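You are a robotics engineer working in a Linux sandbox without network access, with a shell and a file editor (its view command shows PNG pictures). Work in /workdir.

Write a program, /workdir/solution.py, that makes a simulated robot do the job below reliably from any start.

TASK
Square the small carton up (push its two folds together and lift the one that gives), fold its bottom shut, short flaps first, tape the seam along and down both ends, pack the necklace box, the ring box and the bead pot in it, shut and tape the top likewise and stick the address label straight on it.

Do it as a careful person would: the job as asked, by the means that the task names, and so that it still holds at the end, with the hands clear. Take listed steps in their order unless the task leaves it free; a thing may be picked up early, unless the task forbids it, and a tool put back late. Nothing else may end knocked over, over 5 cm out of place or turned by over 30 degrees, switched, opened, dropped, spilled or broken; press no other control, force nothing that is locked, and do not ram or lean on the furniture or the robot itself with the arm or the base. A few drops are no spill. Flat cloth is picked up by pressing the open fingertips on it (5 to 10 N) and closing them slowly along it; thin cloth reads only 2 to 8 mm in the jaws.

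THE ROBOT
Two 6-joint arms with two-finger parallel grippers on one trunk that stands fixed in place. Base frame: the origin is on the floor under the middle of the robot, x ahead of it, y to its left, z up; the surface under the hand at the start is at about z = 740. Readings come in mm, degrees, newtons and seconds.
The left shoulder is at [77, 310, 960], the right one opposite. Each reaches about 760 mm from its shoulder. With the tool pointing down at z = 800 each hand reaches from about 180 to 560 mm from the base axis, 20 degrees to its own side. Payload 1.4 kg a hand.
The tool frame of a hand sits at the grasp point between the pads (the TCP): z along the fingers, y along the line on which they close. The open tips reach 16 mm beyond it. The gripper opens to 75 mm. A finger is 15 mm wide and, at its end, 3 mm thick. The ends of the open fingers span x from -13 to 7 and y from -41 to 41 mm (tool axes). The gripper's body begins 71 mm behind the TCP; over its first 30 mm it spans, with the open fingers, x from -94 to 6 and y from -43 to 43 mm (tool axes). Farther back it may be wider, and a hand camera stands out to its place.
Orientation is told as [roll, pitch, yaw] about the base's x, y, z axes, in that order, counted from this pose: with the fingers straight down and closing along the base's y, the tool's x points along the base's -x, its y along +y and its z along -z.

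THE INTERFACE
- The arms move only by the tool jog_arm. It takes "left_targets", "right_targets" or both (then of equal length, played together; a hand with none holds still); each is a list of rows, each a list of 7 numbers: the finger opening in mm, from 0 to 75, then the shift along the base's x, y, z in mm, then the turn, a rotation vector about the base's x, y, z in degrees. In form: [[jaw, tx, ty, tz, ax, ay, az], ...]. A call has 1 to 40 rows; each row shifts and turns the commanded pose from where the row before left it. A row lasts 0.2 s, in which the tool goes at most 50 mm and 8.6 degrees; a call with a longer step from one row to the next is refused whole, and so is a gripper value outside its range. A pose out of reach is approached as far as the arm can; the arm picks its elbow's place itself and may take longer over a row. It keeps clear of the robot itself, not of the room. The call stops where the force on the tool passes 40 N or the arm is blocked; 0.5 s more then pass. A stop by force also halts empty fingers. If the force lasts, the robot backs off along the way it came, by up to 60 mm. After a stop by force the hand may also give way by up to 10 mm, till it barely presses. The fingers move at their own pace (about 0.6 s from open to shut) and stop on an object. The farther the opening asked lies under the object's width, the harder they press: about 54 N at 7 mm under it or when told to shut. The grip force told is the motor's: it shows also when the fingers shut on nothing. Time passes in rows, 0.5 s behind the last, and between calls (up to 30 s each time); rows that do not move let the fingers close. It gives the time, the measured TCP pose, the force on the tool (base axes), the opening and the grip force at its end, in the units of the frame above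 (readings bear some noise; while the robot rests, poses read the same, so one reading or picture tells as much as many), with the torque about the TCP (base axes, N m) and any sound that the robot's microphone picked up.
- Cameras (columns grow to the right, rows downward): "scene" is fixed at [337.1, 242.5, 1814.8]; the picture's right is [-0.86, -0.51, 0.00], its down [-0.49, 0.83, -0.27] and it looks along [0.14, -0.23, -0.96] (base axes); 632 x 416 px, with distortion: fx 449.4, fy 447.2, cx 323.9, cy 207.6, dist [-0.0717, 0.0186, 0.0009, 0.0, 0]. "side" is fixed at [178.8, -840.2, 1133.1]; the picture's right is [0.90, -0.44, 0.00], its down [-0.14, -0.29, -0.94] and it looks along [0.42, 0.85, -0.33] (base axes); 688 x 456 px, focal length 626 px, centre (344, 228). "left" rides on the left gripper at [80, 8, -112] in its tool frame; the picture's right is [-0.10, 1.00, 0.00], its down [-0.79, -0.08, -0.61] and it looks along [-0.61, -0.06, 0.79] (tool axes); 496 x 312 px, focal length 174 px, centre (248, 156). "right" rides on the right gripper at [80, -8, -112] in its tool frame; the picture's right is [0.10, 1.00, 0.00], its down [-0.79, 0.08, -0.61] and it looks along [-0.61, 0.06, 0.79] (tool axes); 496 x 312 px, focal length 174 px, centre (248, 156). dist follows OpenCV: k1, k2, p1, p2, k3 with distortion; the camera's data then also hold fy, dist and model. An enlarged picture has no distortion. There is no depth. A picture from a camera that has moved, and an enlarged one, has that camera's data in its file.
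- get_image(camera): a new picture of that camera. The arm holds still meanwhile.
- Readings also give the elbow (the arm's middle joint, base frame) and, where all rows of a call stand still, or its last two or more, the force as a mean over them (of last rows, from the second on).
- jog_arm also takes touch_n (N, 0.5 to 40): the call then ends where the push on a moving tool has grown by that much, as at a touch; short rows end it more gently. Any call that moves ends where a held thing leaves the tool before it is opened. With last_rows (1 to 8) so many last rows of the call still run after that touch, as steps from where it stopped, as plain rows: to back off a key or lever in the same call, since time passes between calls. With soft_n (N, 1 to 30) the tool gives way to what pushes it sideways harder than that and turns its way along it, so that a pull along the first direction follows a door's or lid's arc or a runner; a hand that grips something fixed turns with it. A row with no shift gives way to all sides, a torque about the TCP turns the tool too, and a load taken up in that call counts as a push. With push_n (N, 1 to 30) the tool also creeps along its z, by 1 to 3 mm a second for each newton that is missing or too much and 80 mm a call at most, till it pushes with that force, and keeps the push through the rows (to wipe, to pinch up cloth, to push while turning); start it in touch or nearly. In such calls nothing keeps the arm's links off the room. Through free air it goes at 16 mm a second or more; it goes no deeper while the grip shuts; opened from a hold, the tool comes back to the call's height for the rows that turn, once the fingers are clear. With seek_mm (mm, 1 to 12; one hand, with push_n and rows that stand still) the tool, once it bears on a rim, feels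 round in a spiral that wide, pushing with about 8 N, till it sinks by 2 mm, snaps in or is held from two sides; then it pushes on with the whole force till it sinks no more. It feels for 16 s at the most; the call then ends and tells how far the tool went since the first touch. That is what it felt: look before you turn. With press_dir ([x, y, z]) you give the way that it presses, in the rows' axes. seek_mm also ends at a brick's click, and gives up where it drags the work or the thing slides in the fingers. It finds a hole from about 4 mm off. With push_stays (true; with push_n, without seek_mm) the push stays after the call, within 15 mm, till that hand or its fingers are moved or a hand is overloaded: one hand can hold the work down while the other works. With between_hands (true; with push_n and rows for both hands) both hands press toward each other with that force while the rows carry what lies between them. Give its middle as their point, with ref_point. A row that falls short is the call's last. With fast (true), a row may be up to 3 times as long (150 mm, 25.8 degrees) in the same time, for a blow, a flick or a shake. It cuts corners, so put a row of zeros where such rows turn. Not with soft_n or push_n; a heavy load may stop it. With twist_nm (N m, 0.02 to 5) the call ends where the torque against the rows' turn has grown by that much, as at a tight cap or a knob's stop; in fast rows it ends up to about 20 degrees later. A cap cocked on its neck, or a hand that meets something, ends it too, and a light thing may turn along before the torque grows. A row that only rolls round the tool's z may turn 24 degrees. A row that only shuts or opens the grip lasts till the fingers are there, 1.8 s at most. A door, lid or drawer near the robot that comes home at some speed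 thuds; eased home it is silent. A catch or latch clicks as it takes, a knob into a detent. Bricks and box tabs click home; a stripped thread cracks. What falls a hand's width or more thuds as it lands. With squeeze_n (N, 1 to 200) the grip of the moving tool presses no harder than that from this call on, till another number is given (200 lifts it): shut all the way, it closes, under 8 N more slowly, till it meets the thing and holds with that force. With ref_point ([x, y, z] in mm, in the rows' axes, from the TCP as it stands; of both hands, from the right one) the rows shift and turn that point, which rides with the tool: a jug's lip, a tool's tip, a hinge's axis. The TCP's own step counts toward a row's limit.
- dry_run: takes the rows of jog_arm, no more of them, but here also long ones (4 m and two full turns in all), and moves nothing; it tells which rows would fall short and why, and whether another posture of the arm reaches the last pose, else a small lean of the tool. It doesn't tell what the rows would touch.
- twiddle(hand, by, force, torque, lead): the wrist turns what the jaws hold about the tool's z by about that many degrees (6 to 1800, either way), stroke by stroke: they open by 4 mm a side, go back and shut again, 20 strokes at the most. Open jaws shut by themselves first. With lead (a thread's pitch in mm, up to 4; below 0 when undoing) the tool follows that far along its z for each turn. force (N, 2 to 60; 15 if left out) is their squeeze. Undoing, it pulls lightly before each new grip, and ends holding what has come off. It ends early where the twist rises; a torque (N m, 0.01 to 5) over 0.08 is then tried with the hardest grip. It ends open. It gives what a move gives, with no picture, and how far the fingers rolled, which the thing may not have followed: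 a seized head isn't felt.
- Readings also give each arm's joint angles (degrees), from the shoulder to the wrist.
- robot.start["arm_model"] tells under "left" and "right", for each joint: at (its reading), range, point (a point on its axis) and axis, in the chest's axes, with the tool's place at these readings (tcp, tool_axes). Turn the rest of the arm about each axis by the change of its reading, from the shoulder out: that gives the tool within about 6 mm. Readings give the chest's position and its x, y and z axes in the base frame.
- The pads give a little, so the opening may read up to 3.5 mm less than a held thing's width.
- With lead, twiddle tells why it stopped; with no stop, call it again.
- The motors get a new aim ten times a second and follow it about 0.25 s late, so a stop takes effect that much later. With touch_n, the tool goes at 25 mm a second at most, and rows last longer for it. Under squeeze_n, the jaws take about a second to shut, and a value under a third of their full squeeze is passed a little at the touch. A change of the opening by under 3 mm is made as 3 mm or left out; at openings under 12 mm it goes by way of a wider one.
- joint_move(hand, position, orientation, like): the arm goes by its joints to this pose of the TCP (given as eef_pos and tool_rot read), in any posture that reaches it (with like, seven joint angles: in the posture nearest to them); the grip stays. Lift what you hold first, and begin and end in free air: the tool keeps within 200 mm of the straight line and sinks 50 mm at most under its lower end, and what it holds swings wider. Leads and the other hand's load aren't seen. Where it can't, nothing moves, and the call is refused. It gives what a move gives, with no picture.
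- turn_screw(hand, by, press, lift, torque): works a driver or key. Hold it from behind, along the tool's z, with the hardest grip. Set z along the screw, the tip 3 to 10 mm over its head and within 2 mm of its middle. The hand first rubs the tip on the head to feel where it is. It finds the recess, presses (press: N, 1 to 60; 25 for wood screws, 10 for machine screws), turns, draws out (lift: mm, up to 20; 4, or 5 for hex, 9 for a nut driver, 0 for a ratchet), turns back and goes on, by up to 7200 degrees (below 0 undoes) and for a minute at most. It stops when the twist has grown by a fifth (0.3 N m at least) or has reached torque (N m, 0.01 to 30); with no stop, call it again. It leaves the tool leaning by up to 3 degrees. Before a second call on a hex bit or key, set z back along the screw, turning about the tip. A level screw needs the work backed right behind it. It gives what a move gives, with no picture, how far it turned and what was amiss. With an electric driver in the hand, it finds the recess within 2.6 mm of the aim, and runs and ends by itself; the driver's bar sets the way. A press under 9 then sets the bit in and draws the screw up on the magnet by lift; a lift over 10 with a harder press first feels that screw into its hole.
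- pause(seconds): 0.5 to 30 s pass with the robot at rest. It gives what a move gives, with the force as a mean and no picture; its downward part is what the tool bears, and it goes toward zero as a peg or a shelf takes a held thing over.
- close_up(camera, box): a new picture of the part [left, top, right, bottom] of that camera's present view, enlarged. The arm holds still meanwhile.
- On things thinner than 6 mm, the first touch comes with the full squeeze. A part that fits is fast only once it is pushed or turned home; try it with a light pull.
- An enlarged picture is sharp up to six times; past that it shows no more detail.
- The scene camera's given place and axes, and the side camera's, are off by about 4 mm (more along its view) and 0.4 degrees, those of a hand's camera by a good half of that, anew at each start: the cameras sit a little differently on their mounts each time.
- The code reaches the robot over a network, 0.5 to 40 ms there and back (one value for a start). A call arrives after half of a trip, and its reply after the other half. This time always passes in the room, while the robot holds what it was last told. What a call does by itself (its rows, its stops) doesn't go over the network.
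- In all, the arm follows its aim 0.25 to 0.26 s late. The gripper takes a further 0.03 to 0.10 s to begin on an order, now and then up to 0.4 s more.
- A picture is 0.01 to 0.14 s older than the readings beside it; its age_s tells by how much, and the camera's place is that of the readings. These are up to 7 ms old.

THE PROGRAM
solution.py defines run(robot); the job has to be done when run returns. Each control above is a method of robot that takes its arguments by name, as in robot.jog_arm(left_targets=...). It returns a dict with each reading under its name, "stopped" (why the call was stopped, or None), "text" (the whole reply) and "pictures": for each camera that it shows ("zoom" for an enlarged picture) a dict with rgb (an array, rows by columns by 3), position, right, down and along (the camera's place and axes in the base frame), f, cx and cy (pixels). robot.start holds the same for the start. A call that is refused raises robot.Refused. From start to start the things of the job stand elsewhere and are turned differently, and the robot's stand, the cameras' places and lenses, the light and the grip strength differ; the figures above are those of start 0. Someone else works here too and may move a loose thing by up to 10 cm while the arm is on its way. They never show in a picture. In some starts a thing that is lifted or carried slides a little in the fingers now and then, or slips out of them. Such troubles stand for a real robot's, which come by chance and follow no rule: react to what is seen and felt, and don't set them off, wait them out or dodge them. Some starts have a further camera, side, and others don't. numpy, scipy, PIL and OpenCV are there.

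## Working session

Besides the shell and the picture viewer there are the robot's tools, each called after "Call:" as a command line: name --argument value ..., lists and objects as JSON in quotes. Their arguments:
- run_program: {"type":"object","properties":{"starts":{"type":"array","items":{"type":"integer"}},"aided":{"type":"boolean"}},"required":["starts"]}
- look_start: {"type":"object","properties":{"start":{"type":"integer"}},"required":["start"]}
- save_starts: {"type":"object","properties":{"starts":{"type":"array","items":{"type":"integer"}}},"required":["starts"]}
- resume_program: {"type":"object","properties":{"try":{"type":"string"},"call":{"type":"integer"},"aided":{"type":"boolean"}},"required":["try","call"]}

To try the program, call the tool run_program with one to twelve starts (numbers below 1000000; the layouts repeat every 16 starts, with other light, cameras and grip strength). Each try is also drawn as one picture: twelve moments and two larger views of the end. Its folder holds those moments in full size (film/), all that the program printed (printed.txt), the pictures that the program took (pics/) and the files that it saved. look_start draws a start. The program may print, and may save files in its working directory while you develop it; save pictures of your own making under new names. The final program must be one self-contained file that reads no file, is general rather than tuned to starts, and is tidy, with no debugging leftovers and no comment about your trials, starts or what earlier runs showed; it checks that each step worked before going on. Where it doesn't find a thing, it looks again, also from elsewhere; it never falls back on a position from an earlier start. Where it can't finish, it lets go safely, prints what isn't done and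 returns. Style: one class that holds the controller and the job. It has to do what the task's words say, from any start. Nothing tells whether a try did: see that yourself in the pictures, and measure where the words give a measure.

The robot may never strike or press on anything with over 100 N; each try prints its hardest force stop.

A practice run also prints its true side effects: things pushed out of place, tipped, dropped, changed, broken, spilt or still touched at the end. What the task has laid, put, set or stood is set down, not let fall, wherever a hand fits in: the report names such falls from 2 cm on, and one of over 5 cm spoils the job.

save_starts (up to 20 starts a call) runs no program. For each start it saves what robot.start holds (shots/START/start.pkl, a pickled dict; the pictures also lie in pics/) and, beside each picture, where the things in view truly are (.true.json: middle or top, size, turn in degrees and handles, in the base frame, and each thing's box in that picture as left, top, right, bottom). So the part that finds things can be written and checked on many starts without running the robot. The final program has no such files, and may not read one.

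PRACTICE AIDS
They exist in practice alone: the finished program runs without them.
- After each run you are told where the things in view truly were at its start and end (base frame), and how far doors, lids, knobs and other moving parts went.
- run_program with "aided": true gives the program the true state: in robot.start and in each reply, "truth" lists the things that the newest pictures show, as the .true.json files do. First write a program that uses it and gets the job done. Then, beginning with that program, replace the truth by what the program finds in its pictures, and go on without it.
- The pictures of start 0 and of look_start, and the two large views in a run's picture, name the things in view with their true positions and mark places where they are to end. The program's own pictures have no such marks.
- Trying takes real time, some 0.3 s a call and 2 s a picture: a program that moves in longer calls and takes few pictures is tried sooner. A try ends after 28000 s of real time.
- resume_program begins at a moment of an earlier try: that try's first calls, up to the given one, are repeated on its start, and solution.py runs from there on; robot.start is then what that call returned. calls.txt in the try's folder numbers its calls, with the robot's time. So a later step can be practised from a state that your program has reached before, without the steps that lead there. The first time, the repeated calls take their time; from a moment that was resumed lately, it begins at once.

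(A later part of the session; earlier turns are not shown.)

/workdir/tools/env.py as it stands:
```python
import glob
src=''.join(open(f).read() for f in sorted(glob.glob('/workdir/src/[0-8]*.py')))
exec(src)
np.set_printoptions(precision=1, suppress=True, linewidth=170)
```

```bash
cd /workdir && ls && wc -l src/*.py && cat tools/fake.py
```

```text
__pycache__
ck
dev
last.sh
lg.sh
log.txt
mk.sh
old
pics
pics.sh
res.sh
runs
shots
solution.py
src
start0
tools
view
   210 src/00_head.py
    99 src/05_sight.py
   112 src/06_things.py
   223 src/10_motion.py
   261 src/20_look.py
   116 src/30_goods.py
   144 src/40_square.py
   183 src/50_carton.py
    63 src/55_pack.py
   166 src/60_tape.py
   114 src/70_label.py
   100 src/80_job.py
   114 src/90_dev.py
  1905 total
exec(open('/workdir/tools/env.py').read())
import traceback, pickle, json, time
log=lambda *a:None
class FakeRobot:
    class Refused(Exception): pass
    def __init__(s,n):
        s.start=pickle.load(open(f'/workdir/shots/{n}/start.pkl','rb')); s.r={k:v for k,v in s.start.items() if k!='pictures'}; s.n=0; s.rows=0
    def jog_arm(s,left_targets=None,right_targets=None,**kw):
        s.n+=1
        for h,rows in (('left',left_targets),('right',right_targets)):
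            if rows is None: continue
            assert 1<=len(rows)<=40
            p=np.array(s.r[h+'_eef_pos'],float); R=Rotation.from_euler('xyz',s.r[h+'_tool_rot'],degrees=True).as_matrix()
            for r in rows:
                assert norm(vec(*r[1:4]))<=50 and norm(vec(*r[4:]))<=8.6 and 0<=r[0]<=75,r
                p=p+r[1:4]; R=turn(r[4:])@R
            s.r[h+'_eef_pos']=p; s.r[h+'_tool_rot']=Rotation.from_matrix(R).as_euler('xyz',degrees=True); s.r[h+'_width']=max(rows[-1][0],getattr(s,'thick',0))
        s.rows+=len(left_targets or right_targets)
        return dict(s.r,text='',stopped=None)
class Fake(Packer):
    def __init__(s,n):
        super().__init__(FakeRobot(n)); d=json.load(open(f'/workdir/shots/{n}/pics/000_scene.true.json')); s.T={t['name']:t for t in (d if isinstance(d,list) else d['things'])}
        for cam in ('side','left','right'):
            try: d=json.load(open(f'/workdir/shots/{n}/pics/000_{cam}.true.json'))
            except Exception: continue
            for t in (d if isinstance(d,list) else d['things']): s.T.setdefault(t['name'],t)
        s.top=np.array([[250,-800],[1000,-800],[1000,560],[250,560]],np.float32)
        P=lambda k:(*s.T[k]['centre'][:2],s.T[k]['yaw'])
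        for k,name in (('red tape gun','tape gun'),('small carton','flat carton'),*[(g,g) for g in GOODS]):
            if k in s.T: s.know(name,P(k))
            elif name=='tape gun': s.know(name,(520,-520,5))
            elif name=='flat carton': s.know(name,{8:(475,-180,-90),11:(419,-271,-63)}[n])
            else: print('   missing',k)
        x,y,yaw=P('address label'); s.label=(x,y,yaw); s.know('feeder',(*(vec(x,y,0)-38*level(yaw-90))[:2],yaw)); s.gun_home=s.poses.get('tape gun'); s.least=99
    def trace(s,*a): pass
    def reading(s,h): return s.command(h,s.way[h]._replace(force=NONE,torque=NONE)) if h in s.way else super().reading(h)
    trace_label=note_tape=confirm=trace
    def survey(s):
        s.find_label(); s.surveyed=True; sweep=grid(np.linspace(-106,106,9),np.linspace(-75,150,8),(50,)); s.rolling=max(ROLLING,key=lambda place:min(s.gap(placed([sweep],*place)[0],FIXED),45))
    def measure(s):
        if 'flat carton' in s.poses: s.know('flat carton',None)
    def packed_in(s,name): s.packed[name]=NONE; return True
    def find_label(s): s.know("label",(*s.label[:2],s.label[2]+90)); return vec(*s.label[:2],815),s.label[2]+90
    def label_stuck(s): return True
    def sight(s,*a): pass
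    def next_step(s):
        r=super().next_step()
        if r: s.robot.thick=22 if 'tape' in r[0] and 'slide' not in r[0] else 0 if 'pack' in r[0] or 'square' in r[0] else 2; s.steps=getattr(s,'steps',[])+[r[0]]
        return r
    def look(s,c): return View(*[0]*8)
    def overview(s,*a): return View(*[0]*8)
    def locate(s,name,views,guess,*a,**k): return vec(*guess),0.05
    def measure_flat(s): pass
    def tip(s,h,at=TIP):
        p=super().tip(h,at)
        if at is NIB:
            l=s.tip('left'); return l+unit(p-l)*(337 if p[2]<800 else 320)
        return p
    def pick(s,hand,name,plan):
        s.robot.thick=GOODS[name][1]-1; r=super().pick(hand,name,plan); s.robot.thick=0; return r
    def move(s,left=None,right=None,**kw):
        for h,ws in (('left',left),('right',right)):
            for w in ([] if ws is None else [ws] if isinstance(ws,Way) else ws):
                q=s.joints(h,w); sl=leeway(h,q); s.least=min(s.least,sl)
                fn=[f.name for f in traceback.extract_stack()]
                if 'travel' in fn: continue
                name=[n for n in fn if n not in ('move','go','settle','dab','run','let_go')][-1]+('T' if s.seams else '')+h[0]
                d=s.__dict__.setdefault('stat',{}).setdefault(name,[99,99,'',0]); d[3]=max(d[3],round(norm(s.command(h,w)[0]-s.command(h,w._replace(force=NONE,torque=NONE))[0])))
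                d[0]=min(d[0],round(sl))
                pts=s.hand_points(h,*w[:3]); skip={'lift_gun':['tape gun'],'lay_gun':['tape gun'],'take_label':['label','feeder']}.get(name[:-1].rstrip('T'),[])
                for t in s.things:
                    if t in FIXED and t not in skip or t in GOODS and name[:4] not in ('pick','set_'):
                        g=s.gap(pts,[t])
                        if g<d[1]: d[1]=round(g); d[2]=t
        return super().move(left,right,**kw)
class _U(pickle.Unpickler):
    def persistent_load(self, n): return globals()[n]
def restored(name,n=2):
    c=Fake(n); d,kw=_U(open(f'/workdir/ck/{name}.pkl','rb')).load(); c.__dict__.update(d); c.robot.r=dict(c.read); return c

fit=lambda s,sh,g,sp:(vec(*g),0,0)
sample=lambda v,i,p:np.tile(vec(0,0,1,1,1,0,0),(len(p),1))
```

```bash
cd /workdir && cat src/30_goods.py src/55_pack.py
```

```text
    # ---------------------------------------------------------------- handling the goods

    def grips(self, hand, name, pose, depth, tilts=range(-40, 41, 8), offsets=(0,)):
        """The ways to grip one of the goods, the best first, each with how much room it leaves."""
        _, width, height = size_of(name, pose)
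        depth = 28 if pose[3] else min(depth, height - 7)
        others = self.others(name, "flat carton" * bool(pose[3]))
        found = []
        for yaw, tilt, offset in product(pose[2] + np.arange(0, 360, period_of(name, pose)), tilts, offsets):
            point = vec(*pose[:2], TABLE + height - depth) - level(yaw) * offset * (not pose[3])
            way = touch(point, grasp_axes(level(yaw), tilt), width + 20)
            ways = [way._replace(p=way.p + Z * up) for up in (0, 30, 70)]
            free = min(self.ease(hand, ways, others), min(self.hand_points(hand, *way[:3])[:, 2]) - TABLE + 2)
            found.append((min(free, 6) + 0.2 * min(self.ease(hand, ways), 20) - 0.03 * abs(tilt) - 0.08 * abs(offset), free, way))
        return [grip[1:] for grip in sorted(found, key=lambda grip: -grip[0])]

    def pick(self, hand, name, plan):
        """Grip one of the goods where it is seen and lift it a little; plan(pose) gives the grip and what is to follow."""
        for _ in range(6):
            way = plan(self.poses[name])[0]
            self.travel(hand, way._replace(p=way.p + Z * 70, jaw=75))
            if not self.is_there(hand, name, 15):
                continue
            pose = self.poses[name]
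            way, sequel = plan(pose)
            if norm(way.p + Z * 70 - self.way[hand].p) > 15 or norm(turn_vector(way.R @ self.way[hand].R.T)) > 20:
                continue
            self.go(hand, way._replace(p=way.p + Z * 55))
            miss = self.settle(hand, way._replace(p=way.p + Z * 35))
            if not self.is_there(hand, name, 12):
                continue
            self.go(hand, way._replace(p=way.p + miss), speed=80, rest=1)
            self.go(hand, self.shifted(hand, jaw=0), rest=5, squeeze_n=15)
            if np.abs(self.width(hand) + 1 - size_of(name, pose)).min() < 4:
                self.take(hand, name, pose)
                self.go(hand, self.shifted(hand, Z * 12), speed=60)
                return sequel
            self.let_go(hand, 75)
            self.go(hand, self.shifted(hand, Z * 70))
        raise Trouble(f"the {name} can't be gripped")

    def take(self, hand, name, pose):
        """Note that a hand holds a thing that it has gripped on the table."""
        p, R = self.pose(hand)
        self.know(name, pose)
        self.held[hand] = (np.vstack([corners(block) for block in self.things[name]]) - p) @ R
        self.taken[hand] = name, pose, self.way[hand]
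        self.know(name, None)

    def shift(self, name, spots):
        """Carry one of the goods to the first spot, of those that spots(pose) gives, that suits."""
        others = self.others(name)

        def plan(hand, pose):
            grips, goals = self.grips(hand, name, pose, 22, offsets=(0, 30, -30)[:3 if name == "necklace box" else 1]), spots(pose)
            for need, (free, grip) in product((5, 1), grips[:6]):
                for goal in goals if free >= need else ():
                    T = turn(Z, goal[2] - pose[2])
                    way = Way(vec(*goal[:2], 0) + T @ (grip.p - vec(*pose[:2], 0)), T @ grip.R, grip.jaw - 4, NONE, NONE)
                    if self.ease(hand, [way, way._replace(p=way.p + Z * 70)], others) > need:
                        return grip, (goal, way._replace(jaw=0))
            raise Trouble(f"there is no way to move the {name}")

        hand = max(SIDE, key=lambda hand: min(self.grips(hand, name, self.poses[name], 19)[0][0], 6 if hand == "left" else 5))
        self.park(OTHER[hand])
        self.set_down(hand, name, *self.pick(hand, name, lambda pose: plan(hand, pose)))

    def set_down(self, hand, name, pose, way):
        self.travel(hand, way._replace(p=way.p + Z * 14), upright=True)
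        self.go(hand, way._replace(p=way.p + self.settle(hand, way._replace(p=way.p + Z * 8)), force=-Z), speed=30, rest=1)
        self.let_go(hand, min(self.width(hand) + 17, 75))
        self.know(name, pose)
        self.go(hand, self.shifted(hand, Z * 70))

    def let_go(self, hand, jaw):
        self.go(hand, self.shifted(hand, jaw=jaw), rest=3, squeeze_n=200)
        self.held[hand] = np.zeros((0, 3))
        self.taken.pop(hand, None)

    def vacant(self, name, pose, margin):
        """Whether a thing would stand well on the table and apart from all other things."""
        block = around(np.vstack(KINDS[name].shape(pose)), pose[2])
        points = block.p + grid(np.linspace(-1, 1, 7), (-1, 0, 1), (-1,)) * block.half @ block.R.T + Z * 4
        return min(map(self.inland, points)) > 12 and self.gap(points, self.others(name)) > margin

    def shared_spots(self, name, pose):
        """Free spots that both hands reach."""
        goals = [vec(*goal, pose[3]) for goal in grid(range(300, 481, 20), range(-20, 121, 20), pose[2] + np.arange(-90, 91, 30))]
        goals.sort(key=lambda goal: norm((goal[:3] - (380, 35, pose[2])) * vec(1, 1, 0.2)))
        return [goal for goal in goals if self.vacant(name, goal, 25)]

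    @staticmethod
    def in_zone(zone, name, pose):
        return outside(zone, around(np.vstack(KINDS[name].shape(pose)), pose[2])) < 25

    def in_the_way(self, zone):
        """Those of the goods that stand close to some points on the table."""
        return [name for name in GOODS if name in self.poses and self.in_zone(zone, name, self.poses[name])]

    def clear_away(self, zone):
        """Put the goods aside that are in the way; what the left hand doesn't reach, the right one brings nearer to it."""
        wide = grown(zone, 6)
        for _ in range(7):
            if not self.in_the_way(zone):
                return
            name = max(self.in_the_way(zone), key=lambda name: self.grips("left", name, self.poses[name], 19)[0][0])

            def spots(pose):
                goals = [vec(*goal, pose[3]) for goal in grid(range(300, 560, 20), range(100, 460, 20), pose[2] + vec(0, -45, 45))]
                goals.sort(key=lambda goal: norm((goal - pose)[:3] * vec(1, 1, 0.3)) + 0.5 * norm(goal[:2] - (330, 120)))
                goals = [goal for goal in goals if self.vacant(name, goal, 32) and not self.in_zone(wide, name, goal)]
                return goals + self.shared_spots(name, pose)

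            self.shift(name, spots)
        raise Trouble("the goods can't be put aside")


    def pack(self, name):
        """Set one of the goods on the carton's floor with the right hand; the left one brings it within reach."""
        stow = GOODS[name]

        def grip(pose):
            return self.grips("right", name, pose, stow.depth, (stow.tilt,), (stow.offset,))[0]

        def plan(pose):
            room, way = grip(pose)
            if room < 1:
                raise Trouble(f"the {name} is out of reach")
            return way, way.p + way.R @ TIP - vec(*pose[:2], TABLE)

        if grip(self.poses[name])[0] < 4:
            self.shift(name, lambda pose: [goal for goal in self.shared_spots(name, pose)[:90] if grip(goal)[0] > 8])
        self.park("left")
        height = self.pick("right", name, plan)[2]
        middle, seam, across = self.frame()

        def way(up, aside, lean, jaw=0.0):
            point = middle + seam * (stow.along - stow.side * stow.offset) + across * aside + Z * (8 + height + up)
            return touch(point, grasp_axes(stow.side * seam, stow.tilt, stow.side * lean), jaw)

        path = ((192, 8, 16), (140, 8, 10), (90, 0.3 * stow.across, 2), (38, 0.4 * stow.across, 0),
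                *((up, stow.across, stow.lean) for up in (33, 8)))
        self.travel("right", way(*path[0]), upright=True)
        self.confirm()
        self.go("right", [way(*step) for step in path], speed=70, rest=1)
        self.go("right", way(0, *path[-1][1:])._replace(force=-Z), speed=30, rest=1)
        jaw = self.width("right") + 10
        self.let_go("right", jaw)
        self.go("right", [way(*step, jaw) for step in path[::-1]], speed=90)
        if not self.packed_in(name):
            raise Trouble(f"the {name} isn't seen in the carton")

    def packed_in(self, name):
        """Look into the carton for one of the goods, and note it if it is there."""
        x, y, yaw = self.poses["carton"][:3]
        kind, stow = KINDS[name], GOODS[name]
        view = self.look_at("right", vec(x, y, TABLE + 40), 300, heights=(82, 88))
        floor, mouth = placed([grid((-100, 100), (-70, 70), (z,)) for z in (8, 175)], x, y, yaw)

        def shape(pose, name=name):
            return [part + Z * 8 for part in KINDS[name].shape(pose)]

        others = [grown(part, 3) for other, pose in self.packed.items() for part in shape(pose, other)]
        known = view.free & (silhouette(view, [mouth]) > 0) & (silhouette(view, others) == 0)
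        sight = view, kind.colour(view) * (1 - card_colour(view)), known
        place = placed([vec(stow.along, stow.across, 0)], x, y, yaw)[0][:2]
        guesses = [search(sight, shape, (*place, yaw, tilt), yaw + np.arange(-45, 46 + tilt, 15), [floor]) for tilt in (0, 90)]
        pose, _, misfit = min((fit([sight], shape, guess, (12, 12, 6)) for guess in guesses), key=lambda found: found[2])
        log('inside', name, (pose[:3] - (x, y, yaw)) @ turn(Z, yaw), pose[3], misfit)
        if misfit < 0.5:
            self.packed[name] = pose
        return misfit < 0.5

    def recover(self, name):
        """Find a thing that has slipped out of the hand: in the open carton, or else on the table."""
        if not (name in GOODS and self.seams and self.poses["carton"][-1] and self.packed_in(name)):
            self.park("right")
            self.hunt(name)
```

```bash
cd /workdir && cat src/00_head.py src/05_sight.py src/06_things.py
```

```text
"""Squares a carton up, shuts and tapes its bottom, packs it, shuts and tapes its top and labels it.

Units are mm, degrees and newtons, in the robot's base frame as the scene camera sees it.
"""
import re
from collections import Counter, namedtuple
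from functools import partial
from itertools import product

import cv2
import numpy as np
from scipy.optimize import least_squares
from scipy.spatial.transform import Rotation

X, Y, Z = np.eye(3)
NONE = np.zeros(3)
TABLE = 740.0
DOWN = np.diag([-1.0, 1.0, -1.0])           # tool axes with the fingers straight down
TIP = np.array([0.0, 0.0, 16.0])            # the fingertips in the tool's frame
TIPS = np.array(list(product((-8, 7), (-3, 3), (16,))), float)     # their corners, when they are shut
NIB = np.array([-8.0, -37.5, 16.0])         # the corner of an open finger that catches the flat carton's fold
LENS = np.array([80.0, 0.0, -112.0])        # a hand's camera in the tool's frame
SIDE = {"left": 1, "right": -1}
OTHER = {"left": "right", "right": "left"}

# The arms: link lengths, joint ranges and joint stiffness (N m / rad).
UPPER, FORE, LINK = 264.0, np.hypot(245, 60), 74.0
BEND = np.degrees(np.arctan2(60, 245))
HAND = np.array([44.0, 0.0, 166.3])
RANGE = np.array([[-148, 173], [-88, 118], [2, 175], [-88, 88], [2, 178], [-118, 118]], float)
STIFF = np.array([80.0, 80.0, 80.0, 10.0, 10.0, 10.0])
LAG = 105.0         # how far a command may lie beyond the tool without the arm's being taken for blocked
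# How far an arm may differ from its readings: six joint zeros, its base's place and its camera's place.
SKEW_SPREAD = np.array([0.7, 0.4, 0.5, 2.5, 1.5, 3.0, 15, 12, 4, 2.5, 2.5, 2.5])

# Where a hand is wanted: TCP, tool axes, opening, and the force and the torque about the TCP that it exerts.
Way = namedtuple("Way", "p R jaw force torque")
# A block: its middle, its axes and half of its size.
Block = namedtuple("Block", "p R half")
# A picture: the camera, three colour maps (logarithms, 0 on the table top) and where the robot hides nothing.
View = namedtuple("View", "p R f centre red yellow light free")

TRUNK = Block(np.zeros(3), np.eye(3), np.array([182.0, 600, 892]))          # what the robot keeps its hands out of
BULK = np.array([(0, 0, 16), *product((6, -94), (-43, 43), (-71, -101)), *product((-14, -74), (-30, 30), (-195,)),
                 *product((80,), (-15, 15), (-112,))], float)               # the hand's outermost points


class Trouble(Exception):
    """A step has failed."""


# -------------------------------------------------------------------- geometry

def vec(*values):
    return np.array(values, float)


def norm(v):
    return np.linalg.norm(v, axis=-1)


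def unit(v):
    return v / norm(v)


def sin(degrees):
    return np.sin(np.radians(degrees))


def cos(degrees):
    return np.cos(np.radians(degrees))


def heading(v):
    return np.degrees(np.arctan2(v[1], v[0]))


def level(degrees):
    """The level direction with this heading."""
    return vec(cos(degrees), sin(degrees), 0)


def nearest(angle, to, period=360):
    return to + (angle - to + period / 2) % period - period / 2


def turn(axis, degrees=1.0):
    """The matrix of a turn about an axis, or of a rotation vector in degrees."""
    return cv2.Rodrigues(np.radians(np.asarray(axis, float) * degrees))[0]


def turn_vector(R):
    return np.degrees(Rotation.from_matrix(R).as_rotvec())


def axes(z, x):
    """Tool axes with the fingers along z and the camera's side towards x."""
    z = unit(z)
    x = unit(x - z * (x @ z))
    return np.column_stack([x, np.cross(z, x), z])


def grid(xs, ys, zs):
    return np.array(list(product(xs, ys, zs)), float)


def grown(points, by):
    return (points[:, None] + grid(*[(-by, by)] * 3)).reshape(-1, 3)


def corners(block, grow=0.0):
    return block.p + (grid(*[(-1, 1)] * 3) * (block.half + grow)) @ block.R.T


def around(points, yaw):
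    """The upright block, turned by yaw, that holds some points."""
    R = turn(Z, yaw)
    low, high = (points @ R).min(axis=0), (points @ R).max(axis=0)
    return Block(R @ (low + high) / 2, R, (high - low) / 2)


def outside(points, block):
    """How far the nearest of some points lies outside a block (below 0: inside)."""
    beyond = np.abs((points - block.p) @ block.R) - block.half
    return (norm(np.maximum(beyond, 0)) + np.minimum(beyond.max(axis=1), 0)).min()


# -------------------------------------------------------------------- the arms

def joints_for(hand, p, R):
    """The joint angles for a tool pose."""
    side = SIDE[hand]
    wrist = p - R @ HAND - vec(60, 300 * side, 960)
    swing = heading(wrist)
    local = turn(Z, -swing) @ R
    pitch = np.degrees(np.arctan2(-local[2, 2], local[0, 2]))
    yaw = np.degrees(np.arcsin(np.clip(local[1, 2], -1, 1)))
    rest = (turn(Y, pitch) @ turn(Z, yaw)).T @ local
    roll = np.degrees(np.arctan2(rest[2, 1], rest[1, 1]))
    out, up = np.hypot(*wrist[:2]) - 20 - LINK * cos(pitch), wrist[2] + LINK * sin(pitch)
    elbow = np.degrees(np.arccos(np.clip((out ** 2 + up ** 2 - UPPER ** 2 - FORE ** 2) / (2 * UPPER * FORE), -1, 1)))
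    shoulder = np.degrees(np.arctan2(out, up) - np.arctan2(FORE * sin(elbow), UPPER + FORE * cos(elbow)))
    return vec(-side * swing, shoulder, elbow + BEND, pitch - (shoulder + elbow + BEND - 90), 90 + side * yaw, -side * roll)


def chain(hand, q):
    """Points on the six joints' axes, those axes, the TCP and the tool axes at some joint angles."""
    side = SIDE[hand]
    base, R1 = vec(60, 300 * side, 960), turn(Z, -side * q[0])
    shoulder = base + R1 @ vec(20, 0, 0)
    elbow = shoulder + R1 @ turn(Y, q[1]) @ vec(0, 0, UPPER)
    R3 = R1 @ turn(Y, q[1] + q[2] - 90)
    fourth = elbow + R3 @ vec(245, 0, 60)
    R4 = R3 @ turn(Y, q[3])
    wrist = fourth + R4 @ vec(LINK, 0, 0)
    R = R4 @ turn(Z, side * (q[4] - 90)) @ turn(X, -side * q[5]) @ turn(Y, 90)
    points = np.array([base, shoulder, elbow, fourth, wrist, wrist])
    hinges = np.array([-side * Z, R1[:, 1], R1[:, 1], R1[:, 1], side * R4[:, 2], -side * R[:, 2]])
    return points, hinges, wrist + R @ HAND, R


def leeway(hand, q):
    """About how many degrees a posture keeps from the joints' ends, a stretched elbow and the robot's trunk."""
    points, _, p, R = chain(hand, q)
    trunk = min(outside(p + BULK @ R.T, TRUNK), outside(points[3:5], TRUNK) - 30)
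    return min((q - RANGE[:, 0]).min(), (RANGE[:, 1] - q).min(), (q[2] - BEND - 12) / 2, trunk / 2.5)


def spine(hand, q):
    """Points along the middle of an arm, from the shoulder into the hand."""
    points, _, p, R = chain(hand, q)
    knots = [*points[1:5], p + R @ vec(0, 0, -86)]
    return np.vstack([np.linspace(a, b, count) for a, b, count in zip(knots, knots[1:], (8, 12, 4, 5))])


def hand_parts(jaw):
    """The fingers, the gripper's body, its motor and the camera as convex parts in the tool's frame."""
    sections = ((-8, 16, 3), (-25, -5, 7), (-60, -35, 15), (-100, -52, 24), (-94, -71, 24))
    fingers = [np.vstack([grid((7, x / 2, x), (s * jaw / 2, s * (jaw / 2 + thick)), (z,)) for x, z, thick in sections])
               for s in (1, -1)]
    return fingers + [grid(range(-94, 7, 20), (-43, -14, 14, 43), (-71, -101)), grid((-14, -74), (-30, 30), (-130, -166, -195)),
                      grid((10, 40, 68, 92), (-20, 20), (-100, -124))]


def wrist_motor(hand, p, R):
    """Points of the motor that stands out from the wrist at a tool pose."""
    wrist = p - R @ HAND
    aside = level(heading(wrist - vec(60, 300 * SIDE[hand], 0)) + 90)
    out = unit(np.cross(R[:, 2], aside))
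    return wrist + grid((50, 100), (-27, 27), (-27, 27)) @ np.array([out, aside, np.cross(out, aside)])


def touch(point, R, jaw=0.0, push=NONE, at=TIP):
    """The way that brings the tool's point `at` to a point and pushes there."""
    lever = R @ at
    return Way(point - lever, R, jaw, np.asarray(push, float), np.cross(lever, push) / 1000)


def grasp_axes(side, tilt=0.0, lean=0.0):
    """Tool axes for a grip from above with the camera on a side; a tilt takes the hand away from that side."""
    R = axes(-Z, side)
    return turn(R[:, 0], lean) @ turn(R[:, 1], tilt) @ R


def between(a, b, share):
    R = turn(turn_vector(b.R @ a.R.T), share) @ a.R
    return Way(a.p + (b.p - a.p) * share, R, b.jaw, a.force + (b.force - a.force) * share,
               a.torque + (b.torque - a.torque) * share)


# -------------------------------------------------------------------- pictures

def project(view, points):
    local = (points - view.p) @ view.R
    return local[..., :2] / np.maximum(local[..., 2:], 5) * view.f + view.centre


def on_level(view, pixel, z=TABLE):
    """The point at a height that a pixel shows."""
    ray = view.R @ vec(*(pixel - view.centre) / view.f, 1)
    return view.p + ray * (z - view.p[2]) / ray[2]


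def nudged(view, change):
    """The same picture, as taken by a camera that is shifted and turned."""
    return view._replace(p=view.p + change[:3], R=turn(change[3:]) @ view.R)


def sample(view, image, points):
    """The values of an image at a sheet of points in the room."""
    where = (project(view, points) - 0.5).astype(np.float32)
    return cv2.remap(image.astype(np.float32), where[..., 0], where[..., 1], cv2.INTER_LINEAR)


def silhouette(view, parts, window=None, fine=1):
    """The share of each pixel that convex parts cover; the window is (left, top, columns, rows, pixel size)."""
    left, top, columns, rows, size = window or (0, 0, *view.light.shape[::-1], 1)
    canvas = np.zeros((rows * fine, columns * fine), np.uint8)
    for part in parts:
        points = np.clip((project(view, part) - (left, top)) * fine / size - 0.5, -8000, 8000)
        cv2.fillConvexPoly(canvas, cv2.convexHull(np.round(points * 16).astype(np.int32)), 255, cv2.LINE_8, 4)
    return cv2.resize(canvas, (columns, rows), interpolation=cv2.INTER_AREA).astype(np.float32) / 255


def search(sight, shape, guess, yaws, region):
    """The pose, within a region of the table, at which a shape covers a mask best."""
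    view, mask, known = sight
    rows, columns = np.array(mask.shape) // 2
    evidence = cv2.resize((mask * known + 0.3 * ~known).astype(np.float32), (columns, rows), interpolation=cv2.INTER_AREA)
    allowed = silhouette(view, region, (0, 0, columns, rows, 2)) > 0
    anchor = project(view, vec(*guess[:2], TABLE))
    best = (-np.inf, guess)
    for yaw in yaws:
        parts = shape([*guess[:2], yaw, *guess[3:]])
        radius = min(int(np.abs(project(view, np.vstack(parts)) - anchor).max() / 2) + 5, columns)
        cover = silhouette(view, parts, (*(anchor - 2 * radius - 1), 2 * radius + 1, 2 * radius + 1, 2))
        rim = cv2.dilate(cover, np.ones((7, 7))) - cover
        score = cv2.filter2D(evidence, -1, cover / (cover.sum() + 1) - 0.5 * rim / (rim.sum() + 1), borderType=cv2.BORDER_CONSTANT)
        _, top, _, pixel = cv2.minMaxLoc(np.where(allowed, score, -1))
        if top > best[0]:
            best = (top, [*on_level(view, 2 * vec(*pixel) + 1)[:2], yaw, *guess[3:]])
    return vec(*best[1])


def fit(sights, shape, guess, spread, blurs=(7, 4, 2, 1, 1), moved=lambda view, x: view):
    """Fit the silhouette of shape(x) to masks; a sight is a view, a mask and where that mask can be trusted.

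    Those numbers of x that have no spread are kept. Gives x, its information matrix, and the share of the silhouette that is wrong
    or could not be seen."""
    guess, spread = np.array(guess, float), np.maximum(np.pad(spread, (0, len(guess) - len(spread))), 1e-6)
    crops = []
    for view, mask, known in sights:
        points = project(view, np.vstack(shape(guess)))
        extent = np.ptp(points, axis=0).max()
        low = np.maximum(points.min(axis=0) - 0.25 * extent - 6, 0).astype(int)
        high = np.minimum(points.max(axis=0) + 0.25 * extent + 6, mask.shape[::-1]).astype(int)
        size = max(1, round((high - low).max() / 220))
        columns, rows = (high - low) // size
        if min(columns, rows) > 8:
            cut = np.s_[low[1]:low[1] + rows * size, low[0]:low[0] + columns * size]
            crops.append((view, (*low, columns, rows, size), *(
                cv2.resize(image[cut].astype(np.float32), (columns, rows), interpolation=cv2.INTER_AREA)
                for image in (mask * known, known))))
    if not crops:
        return guess, np.diag(spread ** -2), 1.0

    def misfit(x, blur):
        parts = shape(x)
        return np.concatenate([
            cv2.GaussianBlur(silhouette(moved(view, x), parts, window, 4) * known - mask, (0, 0), blur)
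            [::blur, ::blur].ravel() for view, window, mask, known in crops]) * blur ** 1.5

    x, free = guess.copy(), spread > 1e-5
    for blur in blurs:
        for _ in range(3):
            miss, steps = misfit(x, blur), spread * 0.02 * (blur + 1)
            slopes = np.column_stack([misfit(x + step, blur) - misfit(x - step, blur) if step.max() > 1e-5 else 0 * miss
                                      for step in np.diag(steps)]) / (2 * steps)
            information = slopes.T @ slopes + np.diag(spread ** -2)
            x -= free * np.linalg.solve(information, slopes.T @ miss + (x - guess) / spread ** 2)
    wrong = seen = whole = 0.0
    for view, window, mask, known in crops:
        cover = silhouette(moved(view, x), shape(x), window, 4)
        close = cv2.blur(cover, (max(window[2:4]) // 10,) * 2) > 0.01
        wrong += np.abs(cover * known - mask)[close].sum()
        seen, whole = seen + (cover * known).sum(), whole + cover.sum()
    return x, information, wrong / seen if seen > 0.3 * whole > 0 else 1.0


# -------------------------------------------------------------------- the things
# A thing's pose begins with x, y and yaw; its shape is a list of convex parts.

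def placed(parts, x, y, yaw):
    return [part @ turn(Z, yaw).T + vec(x, y, TABLE) for part in parts]


def disc(x, y, radius, heights):
    return np.array([vec(x, y, z) + radius * level(a) for a in range(0, 360, 15) for z in heights])


def rigid(*parts):
    return lambda pose: placed(parts, *pose[:3])


def tipping(axis, *parts):
    """The shape of a thing that may have fallen over about an axis; its pose ends with the angle of that."""
    def shape(pose):
        tipped = [part @ turn(axis, pose[3]).T for part in parts]
        block = around(np.vstack(tipped), 0)
        return placed([part - block.p + Z * block.half for part in tipped], *pose[:3])

    return shape


def size_of(name, pose):
    return np.ptp(np.vstack(KINDS[name].shape((0, 0, 0, *pose[3:]))), axis=0)


def period_of(name, pose):
    return 180 if name in GOODS and pose[3] else KINDS[name].period


def panel(x0, z0, x1, z1, half):
    return np.vstack([grid((x,), (-half, half), (z - 1.7, z + 1.7)) for x, z in ((x0, z0), (x1, z1))])


def carton(pose):
    """The opened carton: the middle of its walls (x, y, yaw of the seam), its tilt about the seam, how far its walls
    are off square, and how far its flaps are folded in: the upper ones (left, right, near, far), all lower ones."""
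    x, y, yaw, tilt, skewed, *upper, lower = pose
    parts = []
    for out, (half, reach, hinge), angle in zip((-X, X, -Y, Y), ((72, 101.7, 47),) * 2 + ((102, 71.7, 50.5),) * 2, upper):
        along = np.cross(Z, out) * half
        for knots in ([(0, -hinge), (0, hinge)], *([(0, end * hinge), (70 * sin(a), end * (hinge + 70 * cos(a)))]
                                                   for end, a in ((1, angle), (-1, lower)))):
            parts.append(np.array([out * (reach - inward) + Z * z for inward, z in knots])[:, None]
                         + grid((-1, 1), (-1.7, 1.7), (-1.2, 1.2)) @ np.array([along, out, Z]))
    form = turn(X, -tilt) @ np.array([[1, -sin(skewed), 0], [0, cos(skewed), 0], [0, 0, 1]])
    parts = np.reshape(parts, (12, 16, 3)) @ form.T
    return placed(parts - Z * parts[..., 2].min(), x, y, yaw)


def ramp(values, low, high):
    return np.clip((values - low) / (high - low), 0, 1)


def table_colour(view):
    return (np.hypot(view.red, view.yellow) < 0.075) & (np.abs(view.light) < 0.45)


def card_colour(view):
    return ramp(view.yellow, 0.11, 0.18) * ramp(view.red, 0.1, 0.16) * ramp(view.red, 1.0, 0.8)


def label_colour(view):
    white = ramp(view.light, 0.1, 0.22).astype(np.float32)
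    return cv2.morphologyEx(white, cv2.MORPH_CLOSE, cv2.getStructuringElement(cv2.MORPH_ELLIPSE, (7, 7)))


# For each thing: its shape, how much a pixel looks like it, and after how many degrees it looks the same again.
# The flat carton's pose is the middle of the wall that lies on the table, heading for the fold that has to come up.
Kind = namedtuple("Kind", "shape colour period")
KINDS = {
    "tape gun": Kind(rigid(disc(38.5, 5.3, 37.7, (56,)), grid((-151, -22), (-33, -11), (17, 41))),
                     lambda view: ramp(view.red - np.maximum(view.yellow, 0), 0.2, 0.3), 360),
    "flat carton": Kind(rigid(panel(-97.5, 1.7, 99, 1.7, 121), panel(99, 1.7, 237, 6.5, 116.5), panel(-97, 5.5, 41, 10.5, 116.5),
                              panel(41, 11, 237.5, 11, 121), panel(-100, 3, 240, 9, 50)), card_colour, 180),
    "carton": Kind(carton, card_colour, 180),
    "feeder": Kind(rigid(grid((-60, 60), (-60, 60), (0, 73))),
                   lambda view: np.maximum(ramp(view.light, -0.45, -0.65), 0.8 * label_colour(view)), 90),
    "label": Kind(rigid(grid((-45, 45), (-30, 30), (75,))), label_colour, 180),
    "necklace box": Kind(tipping(X, grid((-70, 70), (-22, 22), (0, 26))),
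                         lambda view: ramp(view.yellow - view.red, 0.1, 0.18) * ramp(view.yellow, 0.14, 0.22), 180),
    "ring box": Kind(tipping(Y, grid((-25, 25), (-25, 25), (0, 36))),
                     lambda view: np.maximum(ramp(view.yellow, -0.06, -0.14) * ramp(view.light, -0.2, -0.4),
                                             ramp(view.light, -0.7, -0.9)), 90),
    "bead pot": Kind(tipping(Y, disc(0, 0, 24, (50, 55)), disc(0, 0, 22, (0, 36))),
                     lambda view: ramp(view.red - view.yellow, 0.035, 0.065) * ramp(view.light, -0.8, -0.6), 15),
}
GUN_REST = disc(39, 5, 53, (5, 56)), grid((70, 156), (-66, 0), (0, 58))     # the gun's roll and head: its shape is what is red
LABEL_ROOM = grid((-48, 48), (-33, 33), (45, 80))   # what the hands have to keep out of at the label on its feeder
LABEL_HEIGHT = TABLE + 75
FIXED = ("feeder", "label", "tape gun")
# How each of the goods goes into the carton: its place along and across the seam, the side of the hand's camera,
# the hand's tilt and lean, and how deep and how far off its middle it is gripped.
Stow = namedtuple("Stow", "along across side tilt lean depth offset")
GOODS = {"necklace box": Stow(-17, 30, -1, 3, 10, 12, 0), "ring box": Stow(39, -26, 1, 10, -5, 13, 14),
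         "bead pot": Stow(-21, -26, -1, 10, -5, 14, 0)}
# The table, the part of it where the instructions stand, and the robot's stand.
ROOM = [Block(vec(1000, 0, 0), np.eye(3), vec(780, 2000, TABLE)), Block(vec(1020, -200, TABLE), np.eye(3), vec(300, 450, 280)),
        Block(vec(0, 0, 460), np.eye(3), vec(110, 400, 480))]
# The angles at which the upper flaps (left, right, near, far) come to rest as they are folded in turn and then taped.
STAGES = np.array([(0, 0, 0, -3), (0, 73, 0, -3), (73, 73, 0, -3), (85, 85, 0, 36), (86, 86, 39, 36), (90, 90, 90, 90)], float)
# Where the carton stands (x, y, the yaw of its seam) to have its bottom and its top folded, to be taped, and to be rolled over.
FOLDING = vec(465, -175, -54), vec(484, -192, -56)
TAPING = vec(442, -104, -37)
ROLLING = vec(432, -192, -54), vec(425, -212, -54), vec(430, -235, -54)
WORK = np.vstack([disc(*place[:2], share * radius, (TABLE + 8,))                  # the part of the table that all this takes
                  for place, radius in ((TAPING, 175), (FOLDING[1], 130), (ROLLING[1], 150)) for share in (0.3, 0.55, 0.8, 1)])
```

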